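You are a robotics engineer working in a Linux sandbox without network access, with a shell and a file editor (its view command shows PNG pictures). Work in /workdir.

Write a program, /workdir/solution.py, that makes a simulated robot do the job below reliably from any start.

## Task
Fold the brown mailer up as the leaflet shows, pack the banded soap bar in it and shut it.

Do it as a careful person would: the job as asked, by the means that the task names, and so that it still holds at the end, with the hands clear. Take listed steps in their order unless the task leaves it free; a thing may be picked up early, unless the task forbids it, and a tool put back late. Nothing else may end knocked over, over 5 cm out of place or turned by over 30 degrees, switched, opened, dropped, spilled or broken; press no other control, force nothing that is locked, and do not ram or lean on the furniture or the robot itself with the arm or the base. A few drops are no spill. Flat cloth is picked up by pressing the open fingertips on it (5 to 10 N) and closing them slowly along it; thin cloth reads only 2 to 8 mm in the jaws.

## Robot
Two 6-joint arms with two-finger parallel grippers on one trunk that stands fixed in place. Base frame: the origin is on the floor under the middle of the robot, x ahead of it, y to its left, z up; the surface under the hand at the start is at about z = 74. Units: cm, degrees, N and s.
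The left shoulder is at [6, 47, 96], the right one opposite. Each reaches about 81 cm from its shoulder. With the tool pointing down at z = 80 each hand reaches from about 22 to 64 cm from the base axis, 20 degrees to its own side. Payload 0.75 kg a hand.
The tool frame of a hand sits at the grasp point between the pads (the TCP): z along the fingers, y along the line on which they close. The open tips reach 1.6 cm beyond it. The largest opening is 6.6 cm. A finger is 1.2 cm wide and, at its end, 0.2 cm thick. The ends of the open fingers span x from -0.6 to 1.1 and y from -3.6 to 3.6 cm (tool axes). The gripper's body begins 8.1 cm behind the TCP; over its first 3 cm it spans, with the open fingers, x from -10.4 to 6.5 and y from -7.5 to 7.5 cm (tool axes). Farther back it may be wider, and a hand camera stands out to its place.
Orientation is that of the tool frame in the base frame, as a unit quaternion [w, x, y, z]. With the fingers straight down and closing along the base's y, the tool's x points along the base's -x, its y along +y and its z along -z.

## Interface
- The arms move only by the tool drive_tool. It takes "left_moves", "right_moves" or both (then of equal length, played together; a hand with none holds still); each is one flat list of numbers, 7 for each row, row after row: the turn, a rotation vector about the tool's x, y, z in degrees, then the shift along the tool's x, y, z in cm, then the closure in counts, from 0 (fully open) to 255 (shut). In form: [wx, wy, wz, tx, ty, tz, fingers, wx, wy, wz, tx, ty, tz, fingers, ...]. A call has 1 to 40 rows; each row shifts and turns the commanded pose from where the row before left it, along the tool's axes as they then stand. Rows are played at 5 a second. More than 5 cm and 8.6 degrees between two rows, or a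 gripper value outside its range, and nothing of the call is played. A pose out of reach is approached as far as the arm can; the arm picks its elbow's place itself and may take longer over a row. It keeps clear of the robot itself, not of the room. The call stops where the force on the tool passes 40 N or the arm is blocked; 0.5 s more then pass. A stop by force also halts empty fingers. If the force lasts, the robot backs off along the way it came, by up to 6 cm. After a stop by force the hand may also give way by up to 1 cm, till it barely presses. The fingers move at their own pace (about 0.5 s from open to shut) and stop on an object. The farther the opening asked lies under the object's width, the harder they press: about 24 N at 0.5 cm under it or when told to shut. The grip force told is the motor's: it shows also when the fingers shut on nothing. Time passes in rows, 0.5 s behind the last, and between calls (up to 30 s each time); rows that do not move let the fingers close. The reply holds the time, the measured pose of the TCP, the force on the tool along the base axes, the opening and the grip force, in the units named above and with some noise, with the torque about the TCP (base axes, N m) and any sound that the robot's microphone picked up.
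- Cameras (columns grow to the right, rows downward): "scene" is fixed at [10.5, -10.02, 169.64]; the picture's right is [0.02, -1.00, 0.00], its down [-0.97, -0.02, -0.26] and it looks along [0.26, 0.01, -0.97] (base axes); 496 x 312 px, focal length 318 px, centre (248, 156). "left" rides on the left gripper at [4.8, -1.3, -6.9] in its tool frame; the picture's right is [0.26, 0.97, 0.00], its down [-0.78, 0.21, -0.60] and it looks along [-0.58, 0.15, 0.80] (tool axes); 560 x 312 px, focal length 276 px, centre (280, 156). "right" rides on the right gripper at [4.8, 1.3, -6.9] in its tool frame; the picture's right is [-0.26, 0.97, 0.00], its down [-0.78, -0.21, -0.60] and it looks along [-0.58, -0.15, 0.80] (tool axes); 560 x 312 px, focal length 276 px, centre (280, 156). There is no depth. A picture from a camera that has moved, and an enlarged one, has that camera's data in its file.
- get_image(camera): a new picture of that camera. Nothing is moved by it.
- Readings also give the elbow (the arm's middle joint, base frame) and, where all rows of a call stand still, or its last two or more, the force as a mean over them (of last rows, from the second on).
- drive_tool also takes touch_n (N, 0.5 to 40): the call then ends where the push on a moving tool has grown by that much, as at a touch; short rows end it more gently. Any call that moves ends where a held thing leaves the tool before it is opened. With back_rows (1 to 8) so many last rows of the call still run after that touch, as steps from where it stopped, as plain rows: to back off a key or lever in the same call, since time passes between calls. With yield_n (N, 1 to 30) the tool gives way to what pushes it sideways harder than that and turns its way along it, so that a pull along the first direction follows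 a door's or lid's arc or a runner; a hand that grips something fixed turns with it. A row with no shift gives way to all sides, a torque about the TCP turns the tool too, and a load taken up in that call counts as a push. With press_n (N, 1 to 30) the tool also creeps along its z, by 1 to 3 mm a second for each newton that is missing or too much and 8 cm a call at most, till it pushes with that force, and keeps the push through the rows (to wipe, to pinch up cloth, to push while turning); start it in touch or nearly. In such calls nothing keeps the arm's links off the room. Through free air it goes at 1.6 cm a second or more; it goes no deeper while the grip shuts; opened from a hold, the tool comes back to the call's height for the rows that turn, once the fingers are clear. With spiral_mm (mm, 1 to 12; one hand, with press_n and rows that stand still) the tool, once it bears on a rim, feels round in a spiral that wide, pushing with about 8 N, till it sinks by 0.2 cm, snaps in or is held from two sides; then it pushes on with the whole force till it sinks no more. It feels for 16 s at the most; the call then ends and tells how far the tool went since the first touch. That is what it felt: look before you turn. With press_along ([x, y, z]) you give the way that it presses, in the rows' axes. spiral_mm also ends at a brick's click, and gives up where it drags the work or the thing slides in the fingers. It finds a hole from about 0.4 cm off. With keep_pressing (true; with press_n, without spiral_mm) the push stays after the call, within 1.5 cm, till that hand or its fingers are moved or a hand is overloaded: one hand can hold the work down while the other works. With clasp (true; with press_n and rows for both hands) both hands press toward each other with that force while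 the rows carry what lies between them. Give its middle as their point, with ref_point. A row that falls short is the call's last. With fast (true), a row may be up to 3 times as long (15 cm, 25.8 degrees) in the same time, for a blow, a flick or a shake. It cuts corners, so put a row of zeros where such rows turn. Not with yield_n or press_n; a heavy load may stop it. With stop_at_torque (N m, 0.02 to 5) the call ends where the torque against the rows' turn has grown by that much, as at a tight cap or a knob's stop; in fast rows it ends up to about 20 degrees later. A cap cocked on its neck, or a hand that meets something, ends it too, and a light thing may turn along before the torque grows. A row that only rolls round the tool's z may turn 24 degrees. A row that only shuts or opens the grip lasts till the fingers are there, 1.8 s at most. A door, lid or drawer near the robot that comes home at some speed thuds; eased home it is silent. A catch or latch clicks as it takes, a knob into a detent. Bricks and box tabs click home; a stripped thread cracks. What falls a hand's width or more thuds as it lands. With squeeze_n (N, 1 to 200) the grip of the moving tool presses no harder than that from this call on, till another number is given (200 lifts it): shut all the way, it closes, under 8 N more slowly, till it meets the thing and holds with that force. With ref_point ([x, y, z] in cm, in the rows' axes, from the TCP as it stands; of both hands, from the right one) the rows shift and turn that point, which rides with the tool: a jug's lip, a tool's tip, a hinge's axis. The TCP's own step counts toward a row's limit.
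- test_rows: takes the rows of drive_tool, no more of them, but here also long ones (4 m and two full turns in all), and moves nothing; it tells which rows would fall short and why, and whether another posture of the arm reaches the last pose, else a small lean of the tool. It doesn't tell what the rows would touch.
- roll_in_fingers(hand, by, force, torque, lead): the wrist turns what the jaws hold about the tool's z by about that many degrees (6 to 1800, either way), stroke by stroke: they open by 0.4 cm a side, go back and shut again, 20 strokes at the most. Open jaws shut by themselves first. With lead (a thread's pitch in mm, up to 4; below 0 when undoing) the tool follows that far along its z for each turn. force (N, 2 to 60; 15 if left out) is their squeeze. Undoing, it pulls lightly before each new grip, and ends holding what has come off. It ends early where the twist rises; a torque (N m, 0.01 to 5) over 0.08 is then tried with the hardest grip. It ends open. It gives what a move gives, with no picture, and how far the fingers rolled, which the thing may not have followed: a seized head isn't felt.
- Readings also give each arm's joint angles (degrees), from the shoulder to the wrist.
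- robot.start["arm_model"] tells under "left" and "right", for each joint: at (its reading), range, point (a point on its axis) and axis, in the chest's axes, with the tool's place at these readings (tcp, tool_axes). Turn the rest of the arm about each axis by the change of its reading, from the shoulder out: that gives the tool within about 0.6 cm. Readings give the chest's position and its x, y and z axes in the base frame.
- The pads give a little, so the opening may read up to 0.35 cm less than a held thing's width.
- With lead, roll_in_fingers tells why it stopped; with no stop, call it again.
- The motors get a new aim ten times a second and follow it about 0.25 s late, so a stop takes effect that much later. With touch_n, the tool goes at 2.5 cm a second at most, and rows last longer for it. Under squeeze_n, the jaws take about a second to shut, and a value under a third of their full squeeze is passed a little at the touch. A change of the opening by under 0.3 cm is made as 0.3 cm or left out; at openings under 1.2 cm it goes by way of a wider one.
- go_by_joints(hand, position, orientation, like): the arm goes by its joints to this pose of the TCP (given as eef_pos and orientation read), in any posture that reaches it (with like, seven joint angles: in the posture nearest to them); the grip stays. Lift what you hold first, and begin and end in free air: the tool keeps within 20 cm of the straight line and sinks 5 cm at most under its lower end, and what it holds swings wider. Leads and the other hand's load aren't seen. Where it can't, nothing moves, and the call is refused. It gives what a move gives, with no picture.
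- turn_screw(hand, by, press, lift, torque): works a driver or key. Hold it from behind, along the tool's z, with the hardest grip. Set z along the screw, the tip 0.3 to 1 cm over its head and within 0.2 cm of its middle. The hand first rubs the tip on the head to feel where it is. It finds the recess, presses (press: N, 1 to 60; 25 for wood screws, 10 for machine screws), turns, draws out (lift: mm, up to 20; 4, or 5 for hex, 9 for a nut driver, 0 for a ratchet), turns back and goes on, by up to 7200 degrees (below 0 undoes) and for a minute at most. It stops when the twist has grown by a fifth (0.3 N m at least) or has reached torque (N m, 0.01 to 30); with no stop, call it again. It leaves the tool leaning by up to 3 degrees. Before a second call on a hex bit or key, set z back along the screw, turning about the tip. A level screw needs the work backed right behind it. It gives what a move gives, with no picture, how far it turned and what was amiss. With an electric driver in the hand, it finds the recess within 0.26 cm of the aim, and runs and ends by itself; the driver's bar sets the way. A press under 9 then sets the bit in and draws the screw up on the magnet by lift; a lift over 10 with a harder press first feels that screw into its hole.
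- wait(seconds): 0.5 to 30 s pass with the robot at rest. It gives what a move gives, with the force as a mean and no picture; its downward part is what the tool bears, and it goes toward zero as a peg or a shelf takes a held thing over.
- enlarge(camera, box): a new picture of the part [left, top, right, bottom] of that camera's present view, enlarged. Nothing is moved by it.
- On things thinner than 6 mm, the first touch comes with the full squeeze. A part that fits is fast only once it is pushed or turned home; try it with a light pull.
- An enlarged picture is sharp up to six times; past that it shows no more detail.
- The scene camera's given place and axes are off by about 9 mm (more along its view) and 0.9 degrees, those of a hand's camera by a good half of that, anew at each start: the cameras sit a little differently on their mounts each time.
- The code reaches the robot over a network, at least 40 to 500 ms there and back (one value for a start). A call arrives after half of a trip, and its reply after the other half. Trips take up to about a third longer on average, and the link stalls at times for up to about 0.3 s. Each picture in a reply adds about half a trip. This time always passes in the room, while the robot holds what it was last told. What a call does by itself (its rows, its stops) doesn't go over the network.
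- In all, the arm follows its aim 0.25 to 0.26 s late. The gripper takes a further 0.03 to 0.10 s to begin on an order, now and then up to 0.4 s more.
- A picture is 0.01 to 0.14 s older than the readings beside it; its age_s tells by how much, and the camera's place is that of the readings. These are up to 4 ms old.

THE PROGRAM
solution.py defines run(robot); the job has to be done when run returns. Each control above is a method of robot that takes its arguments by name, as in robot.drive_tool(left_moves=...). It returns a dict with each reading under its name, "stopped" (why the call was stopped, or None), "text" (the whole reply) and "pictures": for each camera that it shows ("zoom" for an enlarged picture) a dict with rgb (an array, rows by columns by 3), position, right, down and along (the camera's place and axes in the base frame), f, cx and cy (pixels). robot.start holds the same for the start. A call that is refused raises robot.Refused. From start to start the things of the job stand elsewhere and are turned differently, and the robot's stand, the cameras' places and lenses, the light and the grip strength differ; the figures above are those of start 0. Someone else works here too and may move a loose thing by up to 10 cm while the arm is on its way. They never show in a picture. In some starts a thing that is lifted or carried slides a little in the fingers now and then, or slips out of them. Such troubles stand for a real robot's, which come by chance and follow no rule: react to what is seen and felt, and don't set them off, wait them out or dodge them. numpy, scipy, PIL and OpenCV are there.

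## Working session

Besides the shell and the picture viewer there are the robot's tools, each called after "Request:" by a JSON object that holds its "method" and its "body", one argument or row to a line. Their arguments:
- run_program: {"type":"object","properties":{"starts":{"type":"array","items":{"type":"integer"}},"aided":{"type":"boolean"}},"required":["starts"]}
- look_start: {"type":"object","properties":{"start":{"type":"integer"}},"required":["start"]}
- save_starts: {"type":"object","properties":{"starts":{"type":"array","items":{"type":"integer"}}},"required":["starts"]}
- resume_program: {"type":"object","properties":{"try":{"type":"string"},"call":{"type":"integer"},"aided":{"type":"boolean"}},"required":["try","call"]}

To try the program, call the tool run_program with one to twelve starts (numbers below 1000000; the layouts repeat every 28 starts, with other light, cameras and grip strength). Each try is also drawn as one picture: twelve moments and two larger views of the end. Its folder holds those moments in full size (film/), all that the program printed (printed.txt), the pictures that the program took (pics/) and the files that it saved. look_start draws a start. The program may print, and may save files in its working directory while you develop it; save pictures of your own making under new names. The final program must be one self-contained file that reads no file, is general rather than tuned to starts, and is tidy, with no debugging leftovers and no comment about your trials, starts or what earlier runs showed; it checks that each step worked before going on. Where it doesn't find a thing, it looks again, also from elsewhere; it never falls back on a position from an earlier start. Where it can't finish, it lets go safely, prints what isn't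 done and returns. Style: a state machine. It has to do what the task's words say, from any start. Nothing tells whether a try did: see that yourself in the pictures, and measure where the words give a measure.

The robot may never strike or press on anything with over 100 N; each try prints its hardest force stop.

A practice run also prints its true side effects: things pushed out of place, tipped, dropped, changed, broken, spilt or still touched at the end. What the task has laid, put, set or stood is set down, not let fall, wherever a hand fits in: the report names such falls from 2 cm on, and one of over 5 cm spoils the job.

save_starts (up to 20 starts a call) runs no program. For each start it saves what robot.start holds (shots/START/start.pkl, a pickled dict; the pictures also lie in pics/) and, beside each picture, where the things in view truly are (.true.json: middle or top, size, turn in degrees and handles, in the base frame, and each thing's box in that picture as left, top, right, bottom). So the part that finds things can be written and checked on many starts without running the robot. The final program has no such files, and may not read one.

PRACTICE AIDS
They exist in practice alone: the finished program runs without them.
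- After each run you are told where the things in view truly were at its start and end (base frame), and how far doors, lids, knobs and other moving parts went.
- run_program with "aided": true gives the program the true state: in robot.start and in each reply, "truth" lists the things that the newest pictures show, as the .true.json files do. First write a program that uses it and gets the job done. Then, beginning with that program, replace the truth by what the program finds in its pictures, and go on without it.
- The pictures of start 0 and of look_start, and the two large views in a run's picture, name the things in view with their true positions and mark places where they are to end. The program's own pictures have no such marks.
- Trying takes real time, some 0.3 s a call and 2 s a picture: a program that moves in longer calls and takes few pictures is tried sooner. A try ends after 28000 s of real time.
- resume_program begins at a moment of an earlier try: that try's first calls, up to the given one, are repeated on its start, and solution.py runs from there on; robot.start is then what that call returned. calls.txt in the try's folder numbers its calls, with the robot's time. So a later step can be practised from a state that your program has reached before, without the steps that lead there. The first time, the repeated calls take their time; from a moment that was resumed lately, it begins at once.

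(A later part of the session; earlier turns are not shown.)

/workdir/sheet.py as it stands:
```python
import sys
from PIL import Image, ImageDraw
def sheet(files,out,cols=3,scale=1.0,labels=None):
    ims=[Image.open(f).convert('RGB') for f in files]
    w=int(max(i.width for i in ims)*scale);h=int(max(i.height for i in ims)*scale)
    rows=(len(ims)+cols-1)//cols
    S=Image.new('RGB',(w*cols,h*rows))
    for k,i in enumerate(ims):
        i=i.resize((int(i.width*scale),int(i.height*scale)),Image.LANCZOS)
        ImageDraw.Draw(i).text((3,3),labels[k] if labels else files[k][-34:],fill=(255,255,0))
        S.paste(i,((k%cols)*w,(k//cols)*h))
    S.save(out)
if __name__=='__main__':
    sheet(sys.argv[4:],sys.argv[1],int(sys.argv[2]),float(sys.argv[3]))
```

```bash
cd /workdir; cat dev/dbg.py; cat mk.py; cat mock.py; cat res.py; cat dev/lk.py; cat dev/coll.py; cat /tmp/top.py
```

```text
# ---------------------------------------------------------------- development aids
import pickle, time, base64, zlib, traceback
from PIL import Image
np.set_printoptions(precision=2,suppress=True,linewidth=200,legacy='1.25')
NAMES={'front wall':'front','back wall':'back','lid':'lid','tuck flap':'tuck'}
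for _s in HANDS: NAMES.update({f'{_s} outer wall':f'{_s} outer',f'{_s} wall top':f'{_s} top',f'{_s} inner wall':f'{_s} inner',f'{_s} lid wing':f'{_s} wing',f'{_s} front ear':f'{_s} front ear',f'{_s} back ear':f'{_s} back ear'})
def short(k): return k if ' ' not in k else k[0].upper()+''.join(w[0] for w in k.split()[1:])
OUT=open('out.txt','w')
_take0=Hands.take
def _take(h,reply):
    _take0(h,reply); x={k:v for k,v in reply.items() if (not k.startswith(('left','right','chest','text','truth','pictures','clock','stops so')) and v) or 'reach' in k}
    if x: print('   !!',reply['clock'],str(x)[:230],file=OUT,flush=True)
Hands.take=_take
def fl(f):
    lock={s:abs(f.get(f'{s} outer',90)-90)<3 and 76<f.get(f'{s} top',81)<90 and abs(f.get(f'{s} inner',99)-97)<8 for s in HANDS}
    return ' '.join(f'{short(k)}={v:.0f}' for k,v in sorted(f.items()) if abs(v)>2.5 and not(k.split()[0] in HANDS and 'wing' not in k and lock[k.split()[0]] and f.get(k.split()[0]+' top',0)>70))
_init=View.__init__
def _keep(v,pic,pose): _init(v,pic,pose); v.raw=(pic,pose)
View.__init__=_keep
class Spy:
    def __init__(s,robot): s.r=robot; s.start=robot.start; s.Refused=robot.Refused; s.truth=[]
    def __getattr__(s,k):
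        def call(**a):
            r=getattr(s.r,k)(**a); s.truth+=r.get('truth',[]); return r
        return call
class Dev(Job):
    """the job with the truth logged beside it"""
    def __init__(s,robot,state=None):
        robot=Spy(robot); s.n=0; s.things={}; s.frame0=None
        if state:
            s.robot=robot; d=pickle.loads(zlib.decompress(base64.b64decode(state)))
            s.hands=Hands.__new__(Hands); s.hands.robot=robot; s.hands.arms={}; s.hands.clicks=0
            for h,v in d['arms'].items():
                a=Arm.__new__(Arm); a.__dict__.update(v); a.aim=Aim(**v['aim']); s.hands.arms[h]=a
            s.box=Mailer(0,0,0); s.box.__dict__.update(d['box']); s.__dict__.update(d['job']); s.views=[]
            e=s.eyes=Eyes.__new__(Eyes); e.__dict__.update(d['eyes'][0]); e.robot=robot; e.hands=s.hands; e.scene=View.__new__(View); e.scene.__dict__.update(d['eyes'][1]); e.scene.card=np.zeros((312,496))
            return
        Job.__init__(s,robot); robot.truth+=robot.start.get('truth',[])
    def say(s,*a): print(*a,file=OUT,flush=True)
    def save(s,tag):
        arms={h:{**a.__dict__,'aim':{k:getattr(a.aim,k) for k in('point','R','grip','at','push')}} for h,a in s.hands.arms.items()}
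        job={k:v for k,v in s.__dict__.items() if k not in('robot','hands','box','eyes','views')}
        eyes=({k:v for k,v in s.eyes.__dict__.items() if k not in('robot','hands','scene')},{k:getattr(s.eyes.scene,k) for k in('pose','f','middle')})
        s.hands.take(s.robot.wait(seconds=0.5))
        if s.box: open(f'state_{tag}.txt','w').write(f"{s.hands.reply['clock']} "+base64.b64encode(zlib.compress(pickle.dumps(dict(eyes=eyes,arms=arms,box=s.box.__dict__,job=job)))).decode())
    def mine(s,xy,yaw):
        true,est=s.frame0; d=est[2]-true[2]; return vec(*(est[:2]+rz(d)[:2,:2]@(vec(*xy[:2])-true[:2])),yaw+d)
    def fresh(s,last=48):
        T={t['name']:t for t in s.robot.truth[-last:]}; s.things.update({t['name']:t for t in s.robot.truth}); s.robot.truth=[]
        folds={NAMES[k[13:]]:t['now'] for k,t in T.items() if k[13:] in NAMES}; m=T.get('brown mailer'); pl=None
        if m and s.frame0: pl=s.mine(m['centre'],m['yaw']+90); pl[2]=(pl[2]+90)%180-90
        return pl,folds,m and m['tilt']
    def anchor(s):
        s.fresh(); t=s.things.get('brown mailer')
        if t: true=vec(*t['centre'][:2],(t['yaw']+180)%180-90); s.frame0=(true,s.box.place); s.say('   frame off',s.box.place-true)
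    def soap(s):
        s.fresh(); t=s.things.get('banded soap bar')
        return t and s.frame0 and (s.mine(t['centre'],t['yaw']),t['centre'][2],t['tilt'])
    def seen(s,box,fit,parts):
        s.n+=1; pl,folds,tilt=s.fresh()
        pickle.dump(dict(views=[v.raw for v in s.views],expected=(s.box.place,dict(s.box.folds)),parts=parts,seen=(box.place,box.folds),true=(pl,folds)),open(f'look_{s.n:03d}.pkl','wb'))
        err={k:v-folds[k] for k,v in box.folds.items() if k in folds and abs(v-folds[k])>5}
        s.say(f'[{s.n}] look {s.hands.reply["clock"]:.0f}s',box.place.round(1),f'fit {fit:.2f}',fl(box.folds),'| off',None if pl is None else (box.place-pl).round(1),f'TILT {tilt}' if tilt else '',' '.join(f'{short(k)}{v:+.0f}' for k,v in err.items()))
    def note(s,tag,*names,force=False):
        if not s.box: return
        txt=' '.join(f'{n[0]} miss {s.hands[n].miss().round(1)} F {np.round(s.hands[n].force).astype(int)} gap {s.hands[n].gap}' for n in names)
        if QUIET and not force: return s.say('  .',tag,txt)
        s.n+=1; v=s.eyes.scene_view(s.box.point(3,0,4),15); Image.fromarray(v.raw[0]['rgb']).save(f'v_{s.n:03d}_{tag}.png'); pl,folds,tilt=s.fresh(16)
        s.say(f'  .{s.n}',tag,txt,'|',None if pl is None else (pl-s.box.place).round(1),f'TILT {tilt}' if tilt else '',fl(folds))
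def run(robot):
    job,index,tries=Dev(robot,STATE),FIRST,0
    if STATE and index in(12,): job.look('lid')
    try:
        while index<=LAST and tries<TRIES:
            job.say('==',index,STATES[index].task,f'(try {tries})' if tries else '')
            index,tries=(index+1,0) if attempt(job,STATES[index]) else (index,tries+1)
            job.save(f'{index}'+'abcd'[:tries])
    except (Lost,Trouble,robot.Refused) as trouble:
        job.say('END',repr(trouble),traceback.format_exc()[-600:])
    job.say('RESULT',index,f'{job.hands.reply["clock"]:.0f}s')
#!/usr/bin/env python3
"""mk.py final | mk.py [RUN:STATE [LAST]]  -> solution.py   (Q=1: no pictures at notes)"""
import sys,os,glob,py_compile,re
os.chdir('/workdir'); state=None; first=0; last=18
src=''.join(open(f'dev/{f}.py').read() for f in('core','box','see','task'))
if sys.argv[1:]==['final']:
    src=open('dev/head.txt').read()+''.join(l for l in src.splitlines(True) if '#DEV' not in l)
else:
    if len(sys.argv)>1 and ':' in sys.argv[1]:
        r,st=sys.argv[1].split(':'); d=glob.glob(f'runs/{r}*')[0]; clock,state=open(f'{d}/state_{st}.txt').read().split(); first=int(re.match(r'\d+',st)[0])
        c=min((abs(float(l.split()[1])-float(clock)),int(l.split()[0])) for l in open(f'{d}/calls.txt') if l.split()[3]=='wait')
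        print('resume',d,'call',c)
    if len(sys.argv)>2: last=int(sys.argv[2])
    src+=open('dev/dbg.py').read()+f'FIRST,LAST={first},{last}\nSTATE={state!r}\nQUIET={bool(os.environ.get("Q"))}\n'
open('solution.py','w').write(src); py_compile.compile('solution.py')
#!/usr/bin/env python3
"""mock.py stages [first stage to report] [dx dy dyaw]: reach and clearances without the simulator"""
import sys,pickle,inspect
exec(''.join(open(f'/workdir/dev/{f}.py').read() for f in('core','box','see','task','coll')))
np.set_printoptions(precision=0,suppress=True,linewidth=200)
which=eval(sys.argv[1]); off=vec(*([float(v) for v in sys.argv[2:5]] or [0,0,0]))
STRICT=bool(__import__('os').environ.get('STRICT'))
class Rob:
    wait=lambda s,**k:None
    start=pickle.load(open('/workdir/shots/5/start.pkl','rb'))
SO=Soap(vec(*eval(__import__('os').environ.get('SOAP','46,-27')),74),eval(__import__('os').environ.get('SYAW','14')),SOAP,0); soap_in_place=lambda *a:True; find_soap=lambda v:SO; soap_inside=lambda *a:False; Eyes.hand_view=lambda *a:None
frames=[]; loud=[False]; touched=[]
class Mock(Job):
    def look(s,*a,**k): s.park()
    def confirm(s): pass
    def carry_soap(s,soap,way,**o): s.hands.move({'right':way},**o)
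    def shut_on_card(s,name,aim): s.hands.move({name:aim},free=False)
    def sight_soap(s):
        s.hands.travel({'right':s.eyes.stance('right',(8,45,0),SO.centre+2*UP,27)}); return SO
    def snap(s,*a,**k): s.note(a[0] if a else "")
    def say(s,*a): pass
    def note(s,tag,*a,**k):
        if loud[0]:
            im=draw_state(s.hands,s.box,{h:s.hands[h].q for h in HANDS},{h:s.hands[h].gap for h in HANDS}); cv2.putText(im,tag,(5,15),0,.5,(0,0,0)); frames.append(im)
    def on(s,panel,folds,*a,**k):
        r=Job.on(s,panel,folds,*a,**k); r.folds=folds; touched.clear(); touched.append(panel); return r
job=Mock(Rob()); H=job.hands; job.box=Mailer(*eval(__import__('os').environ.get('BOX','32.4,-4.2,5')))
move0=Hands.move
def follow_(rows,last,free,dwell,**o):
    worst={}; q5=[]; n=len(next(iter(rows.values())))
    for i in range(n):
        for h,tr in rows.items(): a=H[h]; a.q=a.goal=tr[i][0]; a.gap=max(FULL_GAP*(1-tr[i][3]/255),0.6*(o.get('dwell',0)==5 or dwell==5)); q5.append(a.q)
        if loud[0] and (i%2==0 or i==n-1) and (not tagged[0] or i==n-1):
            for k,v in clearances(H,job.box,{h:H[h].q for h in HANDS},{h:H[h].gap for h in HANDS},list(rows),getattr(job,'extra',{})).items(): worst[k]=min(worst.get(k,9),v)
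    for h in rows: H[h].aim=last[h]
    H.clicks+=1
    acc[0]+=n; acc[1]+=q5
    for k,v in worst.items(): acc[2][k]=min(acc[2].get(k,9),v)
H._follow=follow_; H.reply={'text':''}; tagged=[False]; acc=[0,[],{}]
def report(names):
    q=np.array(acc[1]); bad={k:v for k,v in acc[2].items() if not('finger' in k and (k.split('/')[1] in touched or v==0 or v<1e-3) and '/r.' not in k and not STRICT) and v<(0.25 if 'finger' in k and '/r.' not in k else 1.2)}
    warn=' '.join(f'q{j+1}={q[:,j].min():.0f}..{q[:,j].max():.0f}' for j,(lo,hi) in {1:(-50,64),2:(38,160),3:(-160,160),4:(14,120),5:(-165,165)}.items() if q[:,j].min()<lo or q[:,j].max()>hi)
    if loud[0] and (bad or warn):
        st=[f for f in inspect.stack()[2:] if f.function not in('<module>',)]
        print(' ','<'.join(f'{f.function}:{f.lineno-L0}' for f in st[:2]),''.join(n[0] for n in names),warn,' '.join(f'{k}={v:.1f}' for k,v in sorted(bad.items(),key=lambda t:t[1])[:7]))
    acc[1]=[]; acc[2]={}
L0=sum(open(f'/workdir/dev/{f}.py').read().count('\n') for f in('core','box','see'))
def move(ways,**o):
    ways={h:[w] if isinstance(w,Aim) else list(w) for h,w in ways.items()}; keep=dict(job.box.folds)
    for i in range(max(map(len,ways.values()))):
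        leg={h:w[min(i,len(w)-1)] for h,w in ways.items()}; tagged[0]=False
        for a in leg.values():
            if getattr(a,'folds',None): job.box.folds.update(a.folds); tagged[0]=True
        move0(H,leg,**o)
    tagged[0]=False; report(ways)
def travel(ways): Hands.travel(H,ways); report(ways)
H.move=move; H.travel=travel
job.extra={'soap':_box((25,52),(-38,-20.5),(74,77))}
job.park()
for i,st in enumerate(STATES[1:],1):
    loud[0]=i in which
    if i>max(which): break
    if loud[0]: print(i,st.task)
    try:
        if i==1: job.bring_to(st.place)
        pl=TURNED if st.place is None else st.place
        job.box=Mailer(*(pl+off*loud[0]),job.box.folds); keep=dict(job.box.folds)
        st.act(job)
        job.box.folds.update({k:v for k,v in {3:dict(front=76),4:dict(lid=4),5:dict(front=68,back=80),6:dict(front=68,back=83),7:dict(front=74),8:dict(lid=4),10:dict(lid=4),11:dict(lid=-43)}.get(i,{}).items()})
        job.park()
    except Trouble as e:
        import traceback; print('TROUBLE',i,e,[f'{f.name}:{f.lineno-L0}' for f in traceback.extract_tb(e.__traceback__) if f.lineno>L0]); break
print('rows',acc[0])
#!/usr/bin/env python3
"""res.py [RUN]: retries, troubles and result of each start of a run"""
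import sys,glob,re,os
runs=sorted(glob.glob('/workdir/runs/*')); n=sys.argv[1] if len(sys.argv)>1 else os.path.basename(runs[-1])[:3]
for d in sorted(glob.glob(f'/workdir/runs/{n}*')):
    print('#',os.path.basename(d))
    if not os.path.exists(d+'/out.txt'): print(open(d+'/printed.txt').read()); continue
    L=open(d+'/out.txt').read().splitlines(); last=''
    for i,l in enumerate(L):
        if l.startswith('['): last=l
        if '(try' in l: print('   ',last[:170]); print(l)
        elif l.startswith(('TROUBLE','END','   calibrated')) or ('!!' in l and 'click' not in l): print(l[:170])
        elif l.startswith('RESULT'): print('   ',last[:170]); print(l)
import pickle,time,sys,glob
exec(''.join(open(f'/workdir/dev/{f}.py').read() for f in('core','box','see')))
np.set_printoptions(precision=2,suppress=True,linewidth=200)
def draw(view,pic,box,txt='',all=False):
    im=pic['rgb'].copy(); im[view.evidence==0]//=4; im[view.evidence==0]*=3
    _,_,px,n=view.contour(box)
    if all:
        for c in box.faces(): cv2.polylines(im,[((view.project(c)-.5)*16).astype(np.int32)],True,(0,255,255),1,cv2.LINE_AA,4)
    for u in px: cv2.circle(im,(int(u[0]),int(u[1])),1,(255,0,0),-1)
    cv2.putText(im,txt,(5,20),0,0.6,(255,255,0),2); return im
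def load(f):
    d=pickle.load(open(f,'rb')); d['V']=[View(*v) for v in d['views']]; return d
def show(rows,scale=1.0): cv2.imwrite('/tmp/s.png',cv2.resize(np.vstack([np.hstack(r) for r in rows])[:,:,::-1],None,fx=scale,fy=scale,interpolation=cv2.INTER_AREA))
def fl(f): return ' '.join(f'{k if " " not in k else "".join(w[0] for w in k.split())}={v:.0f}' for k,v in f.items() if abs(v)>1.5)

# ---- clearance checks (development)
from scipy.spatial import ConvexHull
import itertools
def _box(x,y,z): return np.array(list(itertools.product(x,y,z)),float)
def hand_parts(name,gap):
    g=gap/2; P={}
    for s in (1,-1):
        P[f'finger{s:+d}']=np.vstack([_box((-.15,1.05),(s*g,s*(g+.2)),(1.6,)),_box((-3.7,2.5),(s*(g+.4),s*(g+2.9)),(-5.3,)),_box((-3,1.5),(s*(g+.4),s*(g+2.6)),(-7.8,))])
    P['rail']=_box((-3,2.5),(-7.5,7.5),(-7.8,-10.6)); P['motor']=_box((-4.4,3.2),(-3.5,3.5),(-9,-21))
    P['dummy']=_box((-11,-4),(-2.4,2.4),(-8.3,-13.3)); c=-1.3*SIDE[name]; P['cam']=_box((2.5,6.5),(c-1.4,c+1.4),(-6.5,-9.7))
    return P
from scipy.optimize import nnls
def hull_dist(A,B):
    D=(A[:,None]-B[None]).reshape(-1,3); lam,_=nnls(np.vstack([D.T,np.full(len(D),1e3)]),np.array([0,0,0,1e3]))
    return float(np.linalg.norm(lam@D/lam.sum()))
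def arm_world(arm,q,gap):
    p,R=arm.pose(q); W={k:v@R.T+p for k,v in hand_parts(arm.name,gap).items()}
    _,_,ax,pt=arm.chain(q+arm.offsets); wr=p-20*R[:,2]; el=pt[2]+arm.shift
    u=unit(wr-el); a=ax[2]; b=cross(u,a); W['forearm']=np.array([c+i*2.8*a+j*2.8*b for c in (el,wr+2*u) for i in(1,-1) for j in (1,-1)])
    return W
ROOM={'beam':_box((-10,17),(-70,70),(76,83.3)),'table':_box((19,80),(-80,23),(70,74)),'leaflet':np.array([(x,y,z) for y in(-20,18) for x,z in((62,74),(72,99),(82,74))],float),
      'wood':_box((18,62),(24,80),(70,75.1)),'guests':_box((25.5,46),(-40,-34.3),(74,79.4))}
def box_world(m):
    return {k:np.array([m.point(x,y,z,k) for x,y in PANELS[k][3] for z in (0,CARD)]) for k in PANELS}
def clearances(H,m,qs,gaps,moving,extra={}):
    W={h:arm_world(H[h],qs[h],gaps[h]) for h in HANDS}; B=box_world(m) if m else {}; out={}
    def test(key,A,C):
        if (A.min(0)-C.max(0)).max()>2.5 or (C.min(0)-A.max(0)).max()>2.5: return
        out[key]=min(out.get(key,9),hull_dist(A,C))
    for h in moving:
        for k,A in W[h].items():
            for n,C in {**ROOM,**extra}.items():
                if n=='table':
                    if not k.startswith('finger'): out[f'{h[0]}.{k}/table']=A[:,2].min()-TABLE
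                else: test(f'{h[0]}.{k}/{n}',A,C)
            for n,C in B.items():
                if C[:,2].max()>TABLE+0.5: test(f'{h[0]}.{k}/{n}',A,C)
    for k,A in W['left'].items():
        for n,C in W['right'].items(): test(f'l.{k}/r.{n}',A,C)
    return out
def draw_state(H,m,qs,gaps,extra={},size=420):
    objs=[(v,(150,150,150)) for k,v in ROOM.items() if k!='table']+[(v,(60,200,60)) for v in extra.values()]+[(v,(60,120,190)) for v in box_world(m).values()]
    for h,c in (('left',(200,60,40)),('right',(40,40,200))): objs+=[(v,c) for v in arm_world(H[h],qs[h],gaps[h]).values()]
    ims=[]; c0=m.centre+[3,0,10]; sc=size/64
    for u,v in (((0,-1,0),(-1,0,0)),((0,-1,0),(0,0,-1)),((1,0,0),(0,0,-1))):
        im=np.full((size,size,3),255,np.uint8); Mx=np.array([u,v],float).T
        if v[2]: cv2.line(im,(0,int(size/2+10*sc)),(size,int(size/2+10*sc)),(0,0,0),1)
        for A,c in objs: cv2.polylines(im,[cv2.convexHull(((A-c0)@Mx*sc+size/2).astype(np.int32))],True,c,1,cv2.LINE_AA)
        ims.append(im if not v[2] else im[int(size*.2):int(size*.7)])
    return np.hstack([ims[0],np.vstack(ims[1:])[:size]])
exec(open('/workdir/dev/lk.py').read())
ims=[]
for n in range(14):
    st=pickle.load(open(f'/workdir/shots/{n}/start.pkl','rb')); pic=st['pictures']['scene']; v=View(pic,camera_pose(pic))
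    sc=2.6; xs=np.arange(90,10,-1/sc); ys=np.arange(40,-50,-1/sc)
    P=np.dstack([*np.meshgrid(xs,ys,indexing='ij'),np.full((len(xs),len(ys)),74.)]); px=v.project(P).astype(np.float32)
    im=cv2.remap(pic['rgb'],px[...,0]-.5,px[...,1]-.5,cv2.INTER_LINEAR)
    for x in(60,70): cv2.line(im,(0,int((90-x)*sc)),(999,int((90-x)*sc)),(255,0,0),1)
    for y in(20,0): cv2.line(im,(int((40-y)*sc),0),(int((40-y)*sc),999),(0,0,255),1)
    cv2.putText(im,str(n),(5,20),0,.6,(255,255,0),2); ims.append(im)
ims.append(ims[0]*0)
show([ims[:5],ims[5:10],ims[10:]],1.15)
```

```bash
cd /workdir; ./res.py 081; cat runs/081_start9/out.txt | cut -c1-260 | head -120
```

```text
# 081_start1
   calibrated [ 34.34  -8.04 -24.01] 0.14 [-0.02  0.03 -0.38  1.18  0.33  0.  ] [ 0.23 -0.06  0.24 -1.48  0.37 -4.21]
   !! 236.5 {'right hand out of reach, approached as far as the arm can': 'row 13 (row 13: the arm would meet the other arm; short by 0.4 cm and 0.0 degrees)'}
TROUBLE lift the front wall a pose was out of reach
TROUBLE fold the left ears in the mailer has been moved
    [17] look 517s [38.1  0.8  7.8] fit 0.83 back=34 front=54 Lbe=-10 lid=67 Rbe=-14 | off [ 0.2 -0.1 -0.2] TILT 3 
== 5 fold the left ears in (try 1)
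   !! 591.8 {'stopped': 'stopped in row 3 (left hand): the force on the tool passed its limit at 42 N (the readings are from after the stop); the commanded pose is now th
TROUBLE fold the left ears in stopped in row 3 (left hand): the force on the tool passed its limit at 42 N (the readings are from after the stop); the commanded pose is n
    [20] look 612s [35.1  1.1  3.5] fit 0.89 back=22 front=73 Lbe=-3 lid=67 Rbe=-4 | off [ 0.2 -0.1 -0.5]  
== 5 fold the left ears in (try 2)
   !! 680.6 {'stopped': 'stopped in row 3 (left hand): the force on the tool passed its limit at 40 N (the readings are from after the stop); the commanded pose is now th
TROUBLE fold the left ears in stopped in row 3 (left hand): the force on the tool passed its limit at 40 N (the readings are from after the stop); the commanded pose is n
   !! 682.3 {'stopped': 'stopped in row 3 (left hand): the force on the tool passed its limit at 55 N (the readings are from after the stop); the commanded pose is now th
    [23] look 698s [33.9 -0.5  5.4] fit 0.90 back=23 front=73 Lbe=-4 lid=65 Rbe=-5 | off [ 0.1 -0.  -0.6] TILT 1 
== 5 fold the left ears in (try 3)
   !! 769.5 {'stopped': 'stopped in row 3 (left hand): the force on the tool passed its limit at 46 N (the readings are from after the stop); the commanded pose is now th
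TROUBLE fold the left ears in stopped in row 3 (left hand): the force on the tool passed its limit at 46 N (the readings are from after the stop); the commanded pose is n
   !! 771.3 {'stopped': 'stopped in row 3 (left hand): the force on the tool passed its limit at 58 N (the readings are from after the stop); the commanded pose is now th
    [26] look 787s [33.2 -0.3  5.2] fit 0.88 back=25 front=72 Lbe=-4 lid=64 Rbe=-5 | off [ 0.1 -0.  -0.8] TILT 1 
RESULT 5 791s
# 081_start11
   calibrated [ 35.34  -3.86 -30.11] 0.05 [-0.49 -0.09 -0.16  0.78  1.79 -1.22] [-0.03 -0.1   0.16 -1.3   0.24 -0.64]
   !! 127.4 {'stopped': 'stopped in row 15 (right hand): the force on the tool passed its limit at 40 N (the readings are from after the stop); the commanded pose is now 
TROUBLE lift the front wall stopped in row 15 (right hand): the force on the tool passed its limit at 40 N (the readings are from after the stop); the commanded pose is n
    [3] look 144s [ 35.7  -3.4 -20.6] fit 0.99  | off [ 0.1 -0.   0.5]  
== 1 lift the front wall (try 1)
   !! 167.3 {'stopped': 'stopped in row 12 (right hand): the force on the tool passed its limit at 40 N (the readings are from after the stop); the commanded pose is now 
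TROUBLE lift the front wall stopped in row 12 (right hand): the force on the tool passed its limit at 40 N (the readings are from after the stop); the commanded pose is n
    [5] look 183s [ 35.6  -3.6 -14. ] fit 0.99  | off [0.1 0.  0.1]  
== 1 lift the front wall (try 2)
   !! 202.5 {'stopped': 'stopped in row 13 (right hand): the force on the tool passed its limit at 40 N (the readings are from after the stop); the commanded pose is now 
TROUBLE lift the front wall stopped in row 13 (right hand): the force on the tool passed its limit at 40 N (the readings are from after the stop); the commanded pose is n
    [7] look 218s [36.1 -3.5 -7.4] fit 0.99  | off [-0.  -0.  -0.3]  
== 1 lift the front wall (try 3)
   !! 241.6 {'stopped': 'stopped in row 13 (right hand): the force on the tool passed its limit at 40 N (the readings are from after the stop); the commanded pose is now 
TROUBLE lift the front wall stopped in row 13 (right hand): the force on the tool passed its limit at 40 N (the readings are from after the stop); the commanded pose is n
    [9] look 258s [35.7 -3.5 -2. ] fit 0.99  | off [ 0.  -0.1  0.1]  
RESULT 1 261s
# 081_start13
   calibrated [37.79  3.41 16.48] 0.05 [ 0.16 -0.06  0.02 -1.13  0.41  0.11] [-0.33 -0.15 -0.04  2.18  1.36  0.91]
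    [50] look 1204s [32.8 -1.8 -2.7] fit 0.98 back=91 front=88 Lw=95 lid=83 Rw=93 tuck=91 | off [-0.   0.  -0.2]  lid-8 Lt-14 Li+14
== 18 shut the lid (try 1)
    [54] look 1263s [32.9 -1.7 -2.7] fit 0.99 back=91 front=88 Lw=94 lid=84 Rw=92 tuck=91 | off [-0.1  0.  -0.2]  lid-8 Lt-14 Li+14
== 18 shut the lid (try 2)
    [58] look 1319s [33.  -1.6 -2.7] fit 0.98 back=91 front=89 Lw=94 lid=83 Rw=92 tuck=91 | off [-0.1  0.  -0.2]  lid-8 Lt-14 Li+14
== 18 shut the lid (try 3)
    [62] look 1374s [33.  -1.6 -2.7] fit 0.99 back=91 front=88 Lw=94 lid=88 Rw=92 tuck=88 | off [-0.1  0.1 -0.2]  Lt-13 Li+14
RESULT 19 1378s
# 081_start3
TROUBLE find the flat mailer the blank has been moved
    
== 0 find the flat mailer (try 1)
TROUBLE find the flat mailer the blank has been moved
    
== 0 find the flat mailer (try 2)
TROUBLE find the flat mailer the blank has been moved
    
== 0 find the flat mailer (try 3)
TROUBLE find the flat mailer the blank has been moved
    
RESULT 0 332s
# 081_start7
   calibrated [26.67 -5.26 -1.89] 0.06 [-0.49 -0.04  0.05  1.25  2.26  0.96] [-0.14 -0.13  0.25 -0.6  -0.65 -2.41]
   !! 181.1 {'stopped': 'stopped in row 3 (right hand): the force on the tool passed its limit at 40 N (the readings are from after the stop); the commanded pose is now t
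TROUBLE lift the front wall stopped in row 3 (right hand): the force on the tool passed its limit at 40 N (the readings are from after the stop); the commanded pose is no
    [4] look 198s [35.4 -3.5 11.3] fit 0.99  | off [ 0.  -0.1 -0.8]  
== 1 lift the front wall (try 1)
   !! 424.6 {'stopped': 'stopped in row 9 (right hand): the force on the tool passed its limit at 40 N (the readings are from after the stop); the commanded pose is now t
TROUBLE fold the front wall up stopped in row 9 (right hand): the force on the tool passed its limit at 40 N (the readings are from after the stop); the commanded pose is
    [14] look 442s [35.6 -3.8 19.2] fit 0.99 front=34 | off [-0.  -0.1 -0.9]  
== 2 fold the front wall up (try 1)
TROUBLE crease the back wall the left hand does not reach [48.7  1.9 93.9]
    [29] look 865s [34.6 -4.1  4.8] fit 0.95 back=74 front=80 Lbe=-3 Rbe=-3 | off [-0.1 -0.2 -0.3]  
== 4 crease the back wall (try 1)
TROUBLE crease the back wall the left hand does not reach [49.4  2.1 93.5]
    [34] look 988s [34.6 -3.9  5.9] fit 0.97 back=70 front=80 lid=3 | off [-0.  -0.2 -0.2]  
== 4 crease the back wall (try 2)
TROUBLE crease the back wall the left hand does not reach [50.3  2.4 92.9]
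    [38] look 1081s [34.7 -3.7  6. ] fit 0.97 back=71 front=80 Rbe=-3 | off [-0.1 -0.1 -0.1]  
== 4 crease the back wall (try 3)
TROUBLE crease the back wall the left hand does not reach [50.   2.3 93.2]
    [43] look 1201s [34.8 -4.   5.9] fit 0.97 back=71 front=80 Rbe=-3 | off [-0.1 -0.1 -0.2]  
RESULT 4 1206s
# 081_start9
   calibrated [33.41  0.62 34.84] 0.05 [ 0.53 -0.   -0.61 -0.6   1.95 -0.59] [ 0.69  0.1  -0.14 -1.44  0.17  2.1 ]
   !! 287.7 {'stopped': 'stopped in row 5 (left hand): the force on the tool passed its limit at 40 N (the readings are from after the stop); the commanded pose is now th
TROUBLE raise the back wall stopped in row 5 (left hand): the force on the tool passed its limit at 40 N (the readings are from after the stop); the commanded pose is now
    [10] look 304s [35.5  0.8 11.8] fit 0.99 front=79 | off [ 0.1  0.  -0.1]  
== 3 raise the back wall (try 1)
   !! 332.2 {'stopped': 'stopped in row 3 (left hand): the force on the tool passed its limit at 40 N (the readings are from after the stop); the commanded pose is now th
TROUBLE raise the back wall stopped in row 3 (left hand): the force on the tool passed its limit at 40 N (the readings are from after the stop); the commanded pose is now
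    [12] look 349s [35.6  0.4 11.9] fit 0.99 front=79 | off [0.1 0.  0.1]  
== 3 raise the back wall (try 2)
   !! 382.2 {'stopped': 'stopped in row 5 (left hand): the force on the tool passed its limit at 40 N (the readings are from after the stop); the commanded pose is now th
TROUBLE raise the back wall stopped in row 5 (left hand): the force on the tool passed its limit at 40 N (the readings are from after the stop); the commanded pose is now
    [14] look 399s [35.7  0.2 12.1] fit 0.99 front=79 | off [0.1 0.  0.3]  
== 3 raise the back wall (try 3)
TROUBLE roll the left wall in the left tab did not click
    [43] look 926s [35.6  0.6 10.9] fit 0.92 back=71 front=79 Lbe=89 Lfe=73 Li=54 Lo=50 Lt=48 lid=4 Rbe=63 Rfe=88 | off [0.1 0.  0.1]  Lfe-13 Lbe+8 Lw-47 Lt+17 Li-14
== 8 roll the left wall in (try 1)
TROUBLE roll the left wall in the left tab did not click
    [57] look 1032s [35.7  0.2 12.4] fit 0.88 back=83 front=79 Lbe=88 Lfe=70 Li=61 Lo=52 Lt=49 lid=4 Rbe=63 Rfe=90 | off [0.2 0.  0.5]  Lfe-16 Lbe+7 Lw-43 Lt+19 Li-16 Rfe+6
== 8 roll the left wall in (try 2)
TROUBLE roll the left wall in the left tab did not click
    [71] look 1138s [35.9 -0.1 13.6] fit 0.89 back=85 front=79 Lbe=88 Lfe=64 Li=63 Lo=52 Lt=50 lid=5 Rbe=62 Rfe=91 | off [ 0.1 -0.   0.8]  Lfe-22 Lw-43 Lt+19 Li-18 Rfe+8
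== 8 roll the left wall in (try 3)
TROUBLE roll the left wall in the left tab did not click
    [85] look 1246s [36.1 -0.5 14.7] fit 0.89 back=85 front=79 Lbe=87 Lfe=58 Li=62 Lo=51 Lt=50 Rbe=63 Rfe=92 | off [ 0.1 -0.   0.9]  Lfe-28 Lbe+5 Lw-42 Lt+19 Li-17 Rfe+9
RESULT 8 1250s
== 0 find the flat mailer 
   survey [34.71  2.06 34.35] [34.71  2.1  34.28] 0.79 11
   survey [34.71  2.06 34.35] [34.68  2.12 34.25] 0.79 10
   calibrated [33.41  0.62 34.84] 0.05 [ 0.53 -0.   -0.61 -0.6   1.95 -0.59] [ 0.69  0.1  -0.14 -1.44  0.17  2.1 ]
   frame off [-0.29 -0.18 -0.16]
[1] look 102s [33.5  0.7 34.8] fit 0.99  | off [0.1 0.  0. ]  
== 1 lift the front wall 
   confirm [-0.18 -0.08 -0.  ] 0.84
[2] look 134s [35.4  1.1 11. ] fit 0.99  | off [0.1 0.1 0.2]  
   confirm [-0.01  0.07  0.01] 0.92
  .3 pried r miss [ 0.  -0.1 -0.5] F [-10   4  -4] gap 5.22 | [-0.  -0.3 -0.2]  front=15
  .4 pried r miss [ 0.  -0.  -0.2] F [-9  6  3] gap 5.25 | [-0.1 -0.2 -0.2]  front=38
  .5 pried r miss [ 2.  -0.7 -0.1] F [-3  1 -4] gap 5.1 | [-0.1 -0.2 -0.2]  front=71
[6] look 206s [35.4  1.  11.2] fit 0.99 front=35 | off [0.1 0.1 0.3]  
== 2 fold the front wall up 
   confirm [-0.02  0.08  0.03] 0.99
  .7 swept r miss [-0.5 -0.2 -0.1] F [-13 -12   3] gap 2.58 | [-0.  -0.1  0.7]  front=138 Lfe=-6 Rfe=-6
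[8] look 249s [35.4  1.1 11.8] fit 0.98 front=79 | off [ 0.1  0.1 -0. ]  
== 3 raise the back wall 
   confirm [ 0.08 -0.32  0.  ] 0.98
   !! 287.7 {'stopped': 'stopped in row 5 (left hand): the force on the tool passed its limit at 40 N (the readings are from after the stop); the commanded pose is now the measured one', 'stopped in row 5 (left hand)': 'the force on the tool 
TROUBLE raise the back wall stopped in row 5 (left hand): the force on the tool passed its limit at 40 N (the readings are from after the stop); the commanded pose is now the measured one
  .9 trouble  | [ 0.1 -0.4 -1. ] TILT 10 front=88
[10] look 304s [35.5  0.8 11.8] fit 0.99 front=79 | off [ 0.1  0.  -0.1]  
== 3 raise the back wall (try 1)
   confirm [ 0.05 -0.28 -0.04] 0.99
   !! 332.2 {'stopped': 'stopped in row 3 (left hand): the force on the tool passed its limit at 40 N (the readings are from after the stop); the commanded pose is now the measured one', 'stopped in row 3 (left hand)': 'the force on the tool 
TROUBLE raise the back wall stopped in row 3 (left hand): the force on the tool passed its limit at 40 N (the readings are from after the stop); the commanded pose is now the measured one
  .11 trouble  | [ 0.1 -0.5 -0.9] TILT 10 front=89
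[12] look 349s [35.6  0.4 11.9] fit 0.99 front=79 | off [0.1 0.  0.1]  
== 3 raise the back wall (try 2)
   confirm [ 0.08 -0.29 -0.03] 0.99
   !! 382.2 {'stopped': 'stopped in row 5 (left hand): the force on the tool passed its limit at 40 N (the readings are from after the stop); the commanded pose is now the measured one', 'stopped in row 5 (left hand)': 'the force on the tool 
TROUBLE raise the back wall stopped in row 5 (left hand): the force on the tool passed its limit at 40 N (the readings are from after the stop); the commanded pose is now the measured one
  .13 trouble  | [ 0.1 -0.4 -0.1] TILT 10 front=88
[14] look 399s [35.7  0.2 12.1] fit 0.99 front=79 | off [0.1 0.  0.3]  
== 3 raise the back wall (try 3)
   confirm [ 0.08 -0.27 -0.03] 0.99
  .15 half l miss [ 0.  -0.1 -0. ] F [-1  0  2] gap 6.6 | [-0.1 -0.2 -1.3]  back=25 front=79
  .16 143 l miss [-0.2  0.1 -0.1] F [-2  5  3] gap 6.6 | [-0.1 -0.2 -1.3]  back=138 front=79 lid=16 Rbe=-4
[17] look 495s [35.6 -0.2 11.1] fit 0.98 back=78 front=79 lid=5 | off [0.  0.  0.2]  
== 4 crease the back wall 
   confirm [-0.01 -0.12 -0.02] 0.96
  .18 pressed l miss [-1.6 -1.4  1.4] F [-6  5 18] gap 0.0 | [-0.   0.1 -0.2]  back=154 front=67 Lbe=-51 lid=4 Rbe=-51
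[19] look 548s [35.3 -0.4 12.8] fit 0.94 back=93 front=67 Lbe=-26 lid=5 Rbe=-25 | off [ 0.1 -0.   0.9]  
== 5 fold the left ears in 
   confirm [ 0.02 -0.21 -0.02] 0.93
  .20 left back ear l miss [ 0.2 -0.   0.1] F [ 1  0 -2] gap 0.0 | [0.  0.  0.1]  back=84 front=67 Lbe=140 lid=5 Rbe=-25
  .21 left front ear l miss [-0.2 -0.4  0.3] F [ 6 -6 -1] gap 0.0 | [-0.1 -0.2 -0.9]  back=84 front=69 Lbe=81 Lfe=148 lid=5 Rbe=-25
[22] look 638s [35.2 -0.7 12.7] fit 0.97 back=83 front=69 Lbe=86 Lfe=88 lid=6 Rbe=-26 | off [ 0.1 -0.   0.9]  Lbe+5
== 6 fold the right ears in 
   confirm [-0.13  0.09 -0.03] 0.93
[23] look 671s [35.5  0.8  9.5] fit 0.98 back=83 front=79 Lbe=86 Lfe=84 lid=5 Rbe=-26 | off [ 0.1 -0.   0.7]  
   confirm [-0.02  0.08 -0.08] 0.97
  .24 right back ear r miss [-2.2  1.2 -0.7] F [ 2  2 -1] gap 0.0 | [-0.2  0.  -0.7]  back=83 front=79 Lbe=81 Lfe=86 lid=4 Rbe=127
  .25 right front ear r miss [-0.8  0.2 -0. ] F [ 4  2 -3] gap 0.0 | [-0.2  0.1 -0.7]  back=80 front=69 Lbe=81 Lfe=86 lid=4 Rbe=62 Rfe=145
[26] look 752s [35.3  1.   9.2] fit 0.98 back=80 front=69 Lbe=85 Lfe=82 lid=4 Rbe=68 Rfe=85 | off [ 0.  -0.   0.4]  
== 7 raise the left wall 
   confirm [-0.1  -0.12 -0.11] 0.98
  .27 under l miss [-0.1 -0.  -0. ] F [ 2  1 -2] gap 6.6 r miss [-0.1 -0.1 -0.2] F [-1  0 -3] gap 0.17 | [-0.2 -0.3 -0.4] TILT 12 back=81 front=80 Lbe=81 Lfe=86 lid=4 Rbe=62 Rfe=83 Ro=5
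  .28 raised l miss [-0.  -0.  -0.1] F [ 0  1 -2] gap 6.6 | [-0.   0.  -0.4]  back=81 front=87 Lbe=90 Lfe=90 Li=12 Lo=90 Lt=22 lid=4 Rbe=62 Rfe=83
[29] look 809s [35.3  1.1 10.1] fit 0.95 back=81 front=79 Lbe=91 Lfe=77 Li=14 Lo=42 Lt=10 lid=4 Rbe=67 Rfe=87 | off [ 0.1 -0.   0.3]  Lfe-9 Lbe+10 Lo-7 Li+12
== 8 roll the left wall in 
   confirm [-0.1  -0.14 -0.14] 0.94
  .30 squeezed l miss [-0.1 -0.8  0.8] F [-1  0  2] gap 1.98 | [ 0.  -0.3  0.7]  back=66 front=87 Lbe=89 Lfe=89 Li=112 Lo=89 Lt=43 Lw=47 lid=4 Rbe=62 Rfe=83
  .31 lifted l miss [-0.1 -0.7  0.7] F [-1  0  4] gap 1.85 | [ 0.1 -0.3  0.7]  back=67 front=87 Lbe=89 Lfe=89 Li=115 Lo=90 Lt=43 Lw=47 lid=4 Rbe=62 Rfe=83
  .32 latched l miss [ 0.  -0.1  0.4] F [-6  9  2] gap 1.98 | [ 0.2 -0.4 -0.3] TILT 3 back=67 front=90 Lbe=89 Lfe=89 Li=112 Lo=89 Lt=42 Lw=47 lid=4 Rbe=62 Rfe=83
  .33 squeezed l miss [-0.1 -0.7  0.5] F [  5 -10   0] gap 1.9 | [ 0.  -0.3  0.7]  back=68 front=87 Lbe=89 Lfe=89 Li=116 Lo=90 Lt=43 Lw=47 lid=4 Rbe=62 Rfe=83
  .34 lifted l miss [-0.1 -0.7  0.5] F [-2  0  1] gap 1.88 | [ 0.  -0.3  0.7]  back=68 front=87 Lbe=89 Lfe=89 Li=115 Lo=90 Lt=44 Lw=47 lid=4 Rbe=62 Rfe=83
  .35 latched l miss [-0.1 -0.   0.1] F [-4  7 -4] gap 2.15 | [ 0.1 -0.3  0.7] TILT 1 back=68 front=89 Lbe=89 Lfe=89 Li=112 Lo=89 Lt=42 Lw=47 lid=4 Rbe=62 Rfe=83
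  .36 squeezed l miss [-0.  -0.8  0.7] F [  5 -10   1] gap 2.12 | [ 0.1 -0.3  0.7]  back=68 front=87 Lbe=89 Lfe=89 Li=113 Lo=89 Lt=40 Lw=47 lid=4 Rbe=62 Rfe=83
  .37 lifted l miss [-0.  -0.8  0.7] F [  5 -12   3] gap 2.15 | [ 0.1 -0.3  0.7]  back=69 front=87 Lbe=89 Lfe=89 Li=113 Lo=89 Lt=40 Lw=47 lid=4 Rbe=62 Rfe=83
  .38 latched l miss [-0.1 -0.   0.2] F [-5  7 -2] gap 2.15 | [ 0.1 -0.3  0.7] TILT 2 back=69 front=89 Lbe=89 Lfe=89 Li=113 Lo=89 Lt=39 Lw=47 lid=4 Rbe=62 Rfe=83
  .39 squeezed l miss [-0.  -0.8  0.8] F [ 4 -9  5] gap 2.17 | [ 0.1 -0.3  0.7]  back=69 front=87 Lbe=89 Lfe=89 Li=113 Lo=89 Lt=38 Lw=47 lid=4 Rbe=62 Rfe=83
  .40 lifted l miss [ 0.  -0.8  0.9] F [-5  7  5] gap 2.12 | [ 0.1 -0.3  0.7]  back=69 front=87 Lbe=89 Lfe=89 Li=113 Lo=89 Lt=38 Lw=47 lid=4 Rbe=62 Rfe=83
  .41 latched l miss [ 0.2 -0.1  0.3] F [-2  3  1] gap 2.1 | [ 0.2 -0.4 -0.3] TILT 2 back=69 front=89 Lbe=89 Lfe=89 Li=113 Lo=89 Lt=38 Lw=47 lid=4 Rbe=62 Rfe=83
TROUBLE roll the left wall in the left tab did not click
  .42 trouble  | [ 0.2 -0.4 -0.3] TILT 2 back=69 front=89 Lbe=89 Lfe=89 Li=113 Lo=89 Lt=38 Lw=47 lid=4 Rbe=62 Rfe=83
[43] look 926s [35.6  0.6 10.9] fit 0.92 back=71 front=79 Lbe=89 Lfe=73 Li=54 Lo=50 Lt=48 lid=4 Rbe=63 Rfe=88 | off [0.1 0.  0.1]  Lfe-13 Lbe+8 Lw-47 Lt+17 Li-14
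== 8 roll the left wall in (try 1)
   confirm [-0.09 -0.13 -0.19] 0.89
  .44 squeezed l miss [ 0.5  0.5 -0.1] F [ 7 -6  2] gap 4.9 | [-0.2 -0.2  0.9]  back=83 front=88 Lbe=84 Lfe=86 Li=89 Lo=61 Lt=22 Lw=69 lid=5 Rbe=62 Rfe=83
  .45 lifted l miss [ 0.5  0.5 -0.1] F [ 3 -1  1] gap 4.88 | [-0.1 -0.2  0.9]  back=83 front=88 Lbe=83 Lfe=86 Li=89 Lo=61 Lt=21 Lw=69 lid=5 Rbe=62 Rfe=83
  .46 latched l miss [ 0.   0.1 -0.1] F [ 3 -6  5] gap 4.9 | [-0.1 -0.2  0.9]  back=84 front=88 Lbe=83 Lfe=86 Li=89 Lo=60 Lt=22 Lw=67 lid=5 Rbe=62 Rfe=83
  .47 squeezed l miss [ 0.5  0.4 -0. ] F [2 1 1] gap 4.88 | [-0.1 -0.3  0.9] TILT 1 back=83 front=89 Lbe=83 Lfe=87 Li=89 Lo=61 Lt=20 Lw=70 lid=4 Rbe=62 Rfe=83
  .48 lifted l miss [ 0.5  0.4 -0. ] F [2 1 1] gap 4.88 | [-0.1 -0.3  0.9] TILT 1 back=83 front=89 Lbe=83 Lfe=86 Li=89 Lo=62 Lt=20 Lw=70 lid=4 Rbe=62 Rfe=83
  .49 latched l miss [ 0.   0.1 -0.1] F [ 2 -2  2] gap 4.88 | [-0.1 -0.3  0.9]  back=83 front=88 Lbe=83 Lfe=86 Li=89 Lo=60 Lt=21 Lw=68 lid=4 Rbe=62 Rfe=83
  .50 squeezed l miss [ 0.6  0.4 -0.1] F [ 7 -6  2] gap 4.88 | [-0.1 -0.3  0.9]  back=83 front=88 Lbe=83 Lfe=86 Li=89 Lo=60 Lt=21 Lw=68 lid=5 Rbe=62 Rfe=83
  .51 lifted l miss [ 0.5  0.6 -0.2] F [ 0  5 -1] gap 4.88 | [-0.1 -0.3  0.9]  back=84 front=88 Lbe=83 Lfe=86 Li=90 Lo=58 Lt=22 Lw=65 lid=5 Rbe=62 Rfe=83
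  .52 latched l miss [-0.   0.2 -0.1] F [-1 -2  1] gap 4.88 | [-0.1 -0.3  0.9]  back=84 front=88 Lbe=83 Lfe=86 Li=89 Lo=57 Lt=24 Lw=63 lid=5 Rbe=62 Rfe=83
  .53 squeezed l miss [ 0.6  0.5 -0.2] F [2 1 1] gap 4.88 | [-0.1 -0.3  0.9]  back=84 front=88 Lbe=83 Lfe=86 Li=89 Lo=59 Lt=23 Lw=66 lid=4 Rbe=62 Rfe=83
  .54 lifted l miss [ 0.6  0.6 -0.2] F [-2  8 -1] gap 4.88 | [-0.1 -0.3  0.9]  back=84 front=88 Lbe=83 Lfe=86 Li=89 Lo=58 Lt=23 Lw=66 lid=4 Rbe=62 Rfe=83
  .55 latched l miss [-0.   0.1 -0.1] F [ 0 -1  1] gap 4.88 | [-0.1 -0.3  0.9]  back=84 front=88 Lbe=83 Lfe=86 Li=89 Lo=58 Lt=23 Lw=65 lid=4 Rbe=62 Rfe=83
TROUBLE roll the left wall in the left tab did not click
  .56 trouble  | [-0.1 -0.4  0.9]  back=84 front=88 Lbe=83 Lfe=86 Li=89 Lo=58 Lt=23 Lw=65 lid=4 Rbe=62 Rfe=83
[57] look 1032s [35.7  0.2 12.4] fit 0.88 back=83 front=79 Lbe=88 Lfe=70 Li=61 Lo=52 Lt=49 lid=4 Rbe=63 Rfe=90 | off [0.2 0.  0.5]  Lfe-16 Lbe+7 Lw-43 Lt+19 Li-16 Rfe+6
== 8 roll the left wall in (try 2)
   confirm [-0.09 -0.19 -0.18] 0.83
  .58 squeezed l miss [ 0.4  0.7 -0.2] F [2 0 3] gap 4.92 | [ 0.  -0.1  0.5]  back=86 front=88 Lbe=84 Lfe=86 Li=91 Lo=60 Lt=23 Lw=68 lid=5 Rbe=62 Rfe=83
  .59 lifted l miss [ 0.4  0.5 -0.2] F [ 4 -3  6] gap 4.92 | [ 0.  -0.2  0.5]  back=85 front=88 Lbe=84 Lfe=86 Li=91 Lo=60 Lt=22 Lw=69 lid=4 Rbe=62 Rfe=83
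  .60 latched l miss [-0.   0.1 -0. ] F [ 1 -1  4] gap 4.92 | [ 0.  -0.2  0.5]  back=86 front=88 Lbe=84 Lfe=86 Li=92 Lo=59 Lt=22 Lw=66 lid=4 Rbe=62 Rfe=83
  .61 squeezed l miss [ 0.3  0.5 -0.2] F [-1  6 -1] gap 4.92 | [ 0.  -0.2  0.5]  back=85 front=88 Lbe=84 Lfe=86 Li=91 Lo=60 Lt=22 Lw=68 lid=4 Rbe=62 Rfe=83
  .62 lifted l miss [ 0.4  0.4 -0.2] F [0 5 1] gap 4.92 | [ 0.1 -0.2  0.5]  back=85 front=88 Lbe=84 Lfe=86 Li=92 Lo=61 Lt=21 Lw=69 lid=5 Rbe=62 Rfe=83
  .63 latched l miss [-0.   0.3 -0.2] F [ 2 -6  1] gap 4.92 | [ 0.1 -0.2  0.5]  back=86 front=88 Lbe=84 Lfe=86 Li=92 Lo=58 Lt=24 Lw=66 lid=5 Rbe=62 Rfe=83
  .64 squeezed l miss [ 0.3  0.5 -0.3] F [ 1  3 -4] gap 4.92 | [ 0.  -0.2  0.5]  back=86 front=88 Lbe=84 Lfe=86 Li=91 Lo=59 Lt=23 Lw=66 lid=5 Rbe=62 Rfe=83
  .65 lifted l miss [ 0.3  0.4 -0.1] F [ 0  4 -2] gap 4.92 | [ 0.1 -0.2  0.5] TILT 1 back=85 front=88 Lbe=84 Lfe=86 Li=92 Lo=60 Lt=21 Lw=68 lid=5 Rbe=62 Rfe=83
  .66 latched l miss [-0.   0.2 -0.1] F [-2  3  0] gap 4.92 | [ 0.1 -0.3  0.5] TILT 1 back=85 front=88 Lbe=84 Lfe=86 Li=92 Lo=59 Lt=22 Lw=66 lid=5 Rbe=62 Rfe=83
  .67 squeezed l miss [ 0.3  0.5 -0.2] F [ 2 -1 -2] gap 4.92 | [ 0.1 -0.3  0.5]  back=86 front=88 Lbe=84 Lfe=86 Li=92 Lo=59 Lt=22 Lw=67 lid=5 Rbe=62 Rfe=83
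  .68 lifted l miss [ 0.2  0.4 -0.1] F [-1  5  0] gap 4.92 | [ 0.  -0.3  0.5] TILT 1 back=85 front=88 Lbe=84 Lfe=86 Li=92 Lo=60 Lt=21 Lw=68 lid=5 Rbe=62 Rfe=83
  .69 latched l miss [ 0.   0.2 -0.1] F [0 2 0] gap 4.92 | [ 0.1 -0.3  0.5]  back=86 front=88 Lbe=84 Lfe=86 Li=92 Lo=58 Lt=22 Lw=65 lid=5 Rbe=62 Rfe=83
TROUBLE roll the left wall in the left tab did not click
  .70 trouble  | [ 0.1 -0.3  0.5]  back=86 front=88 Lbe=84 Lfe=86 Li=92 Lo=58 Lt=22 Lw=65 lid=5 Rbe=62 Rfe=83
[71] look 1138s [35.9 -0.1 13.6] fit 0.89 back=85 front=79 Lbe=88 Lfe=64 Li=63 Lo=52 Lt=50 lid=5 Rbe=62 Rfe=91 | off [ 0.1 -0.   0.8]  Lfe-22 Lw-43 Lt+19 Li-18 Rfe+8
== 8 roll the left wall in (try 3)
   confirm [-0.08 -0.21 -0.15] 0.82
  .72 squeezed l miss [ 0.4  0.8 -0.1] F [-4 10  0] gap 4.92 | [-0.1 -0.2  0.2]  back=86 front=88 Lbe=84 Lfe=86 Li=89 Lo=58 Lt=24 Lw=67 Rbe=62 Rfe=83
  .73 lifted l miss [ 0.5  0.7 -0. ] F [ 6 -7  2] gap 4.92 | [ 0.  -0.3  0.2]  back=85 front=88 Lbe=84 Lfe=86 Li=89 Lo=59 Lt=24 Lw=67 Rbe=62 Rfe=83
  .74 latched l miss [-0.   0.2 -0.1] F [ 3 -7  1] gap 4.92 | [ 0.  -0.3  0.2]  back=86 front=88 Lbe=84 Lfe=86 Li=90 Lo=56 Lt=25 Lw=63 Rbe=62 Rfe=83
  .75 squeezed l miss [ 0.5  0.6 -0. ] F [-2  7  2] gap 4.92 | [ 0.  -0.3  0.2]  back=84 front=88 Lbe=84 Lfe=86 Li=89 Lo=60 Lt=22 Lw=68 Rbe=62 Rfe=83
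  .76 lifted l miss [ 0.6  0.6 -0. ] F [ 6 -4  2] gap 4.92 | [ 0.  -0.3  0.2]  back=85 front=88 Lbe=84 Lfe=86 Li=90 Lo=59 Lt=22 Lw=68 Rbe=62 Rfe=83
```

```bash
cd /workdir; ls runs/081_start9 | head -30 | tr '\n' ' '; grep -n -E " 28[0-9]\.| 33[0-3]\." runs/081_start9/calls.txt | cut -c1-220 | head -20; python3 sheet.py /tmp/s.png 2 1.0 runs/081_start9/v_009* runs/081_start9/v_011* runs/081_start9/v_028* runs/081_start9/v_030*
```

```text
calls.txt film film.png look_001.pkl look_002.pkl look_006.pkl look_008.pkl look_010.pkl look_012.pkl look_014.pkl look_017.pkl look_019.pkl look_022.pkl look_023.pkl look_026.pkl look_029.pkl look_043.pkl look_057.pkl look_071.pkl look_085.pkl out.txt pics printed.txt solution.py state_1.txt state_2.txt state_3.txt state_3a.txt state_3ab.txt state_3abc.txt 152:152 280.2 s get_image
153:153 280.5 s enlarge
154:154 282.9 s drive_tool
155:155 286.2 s drive_tool
156:156 287.7 s drive_tool
157:157 287.9 s enlarge
158:158 289.8 s drive_tool
182:182 330.9 s drive_tool
183:183 332.2 s drive_tool
184:184 332.4 s enlarge
```

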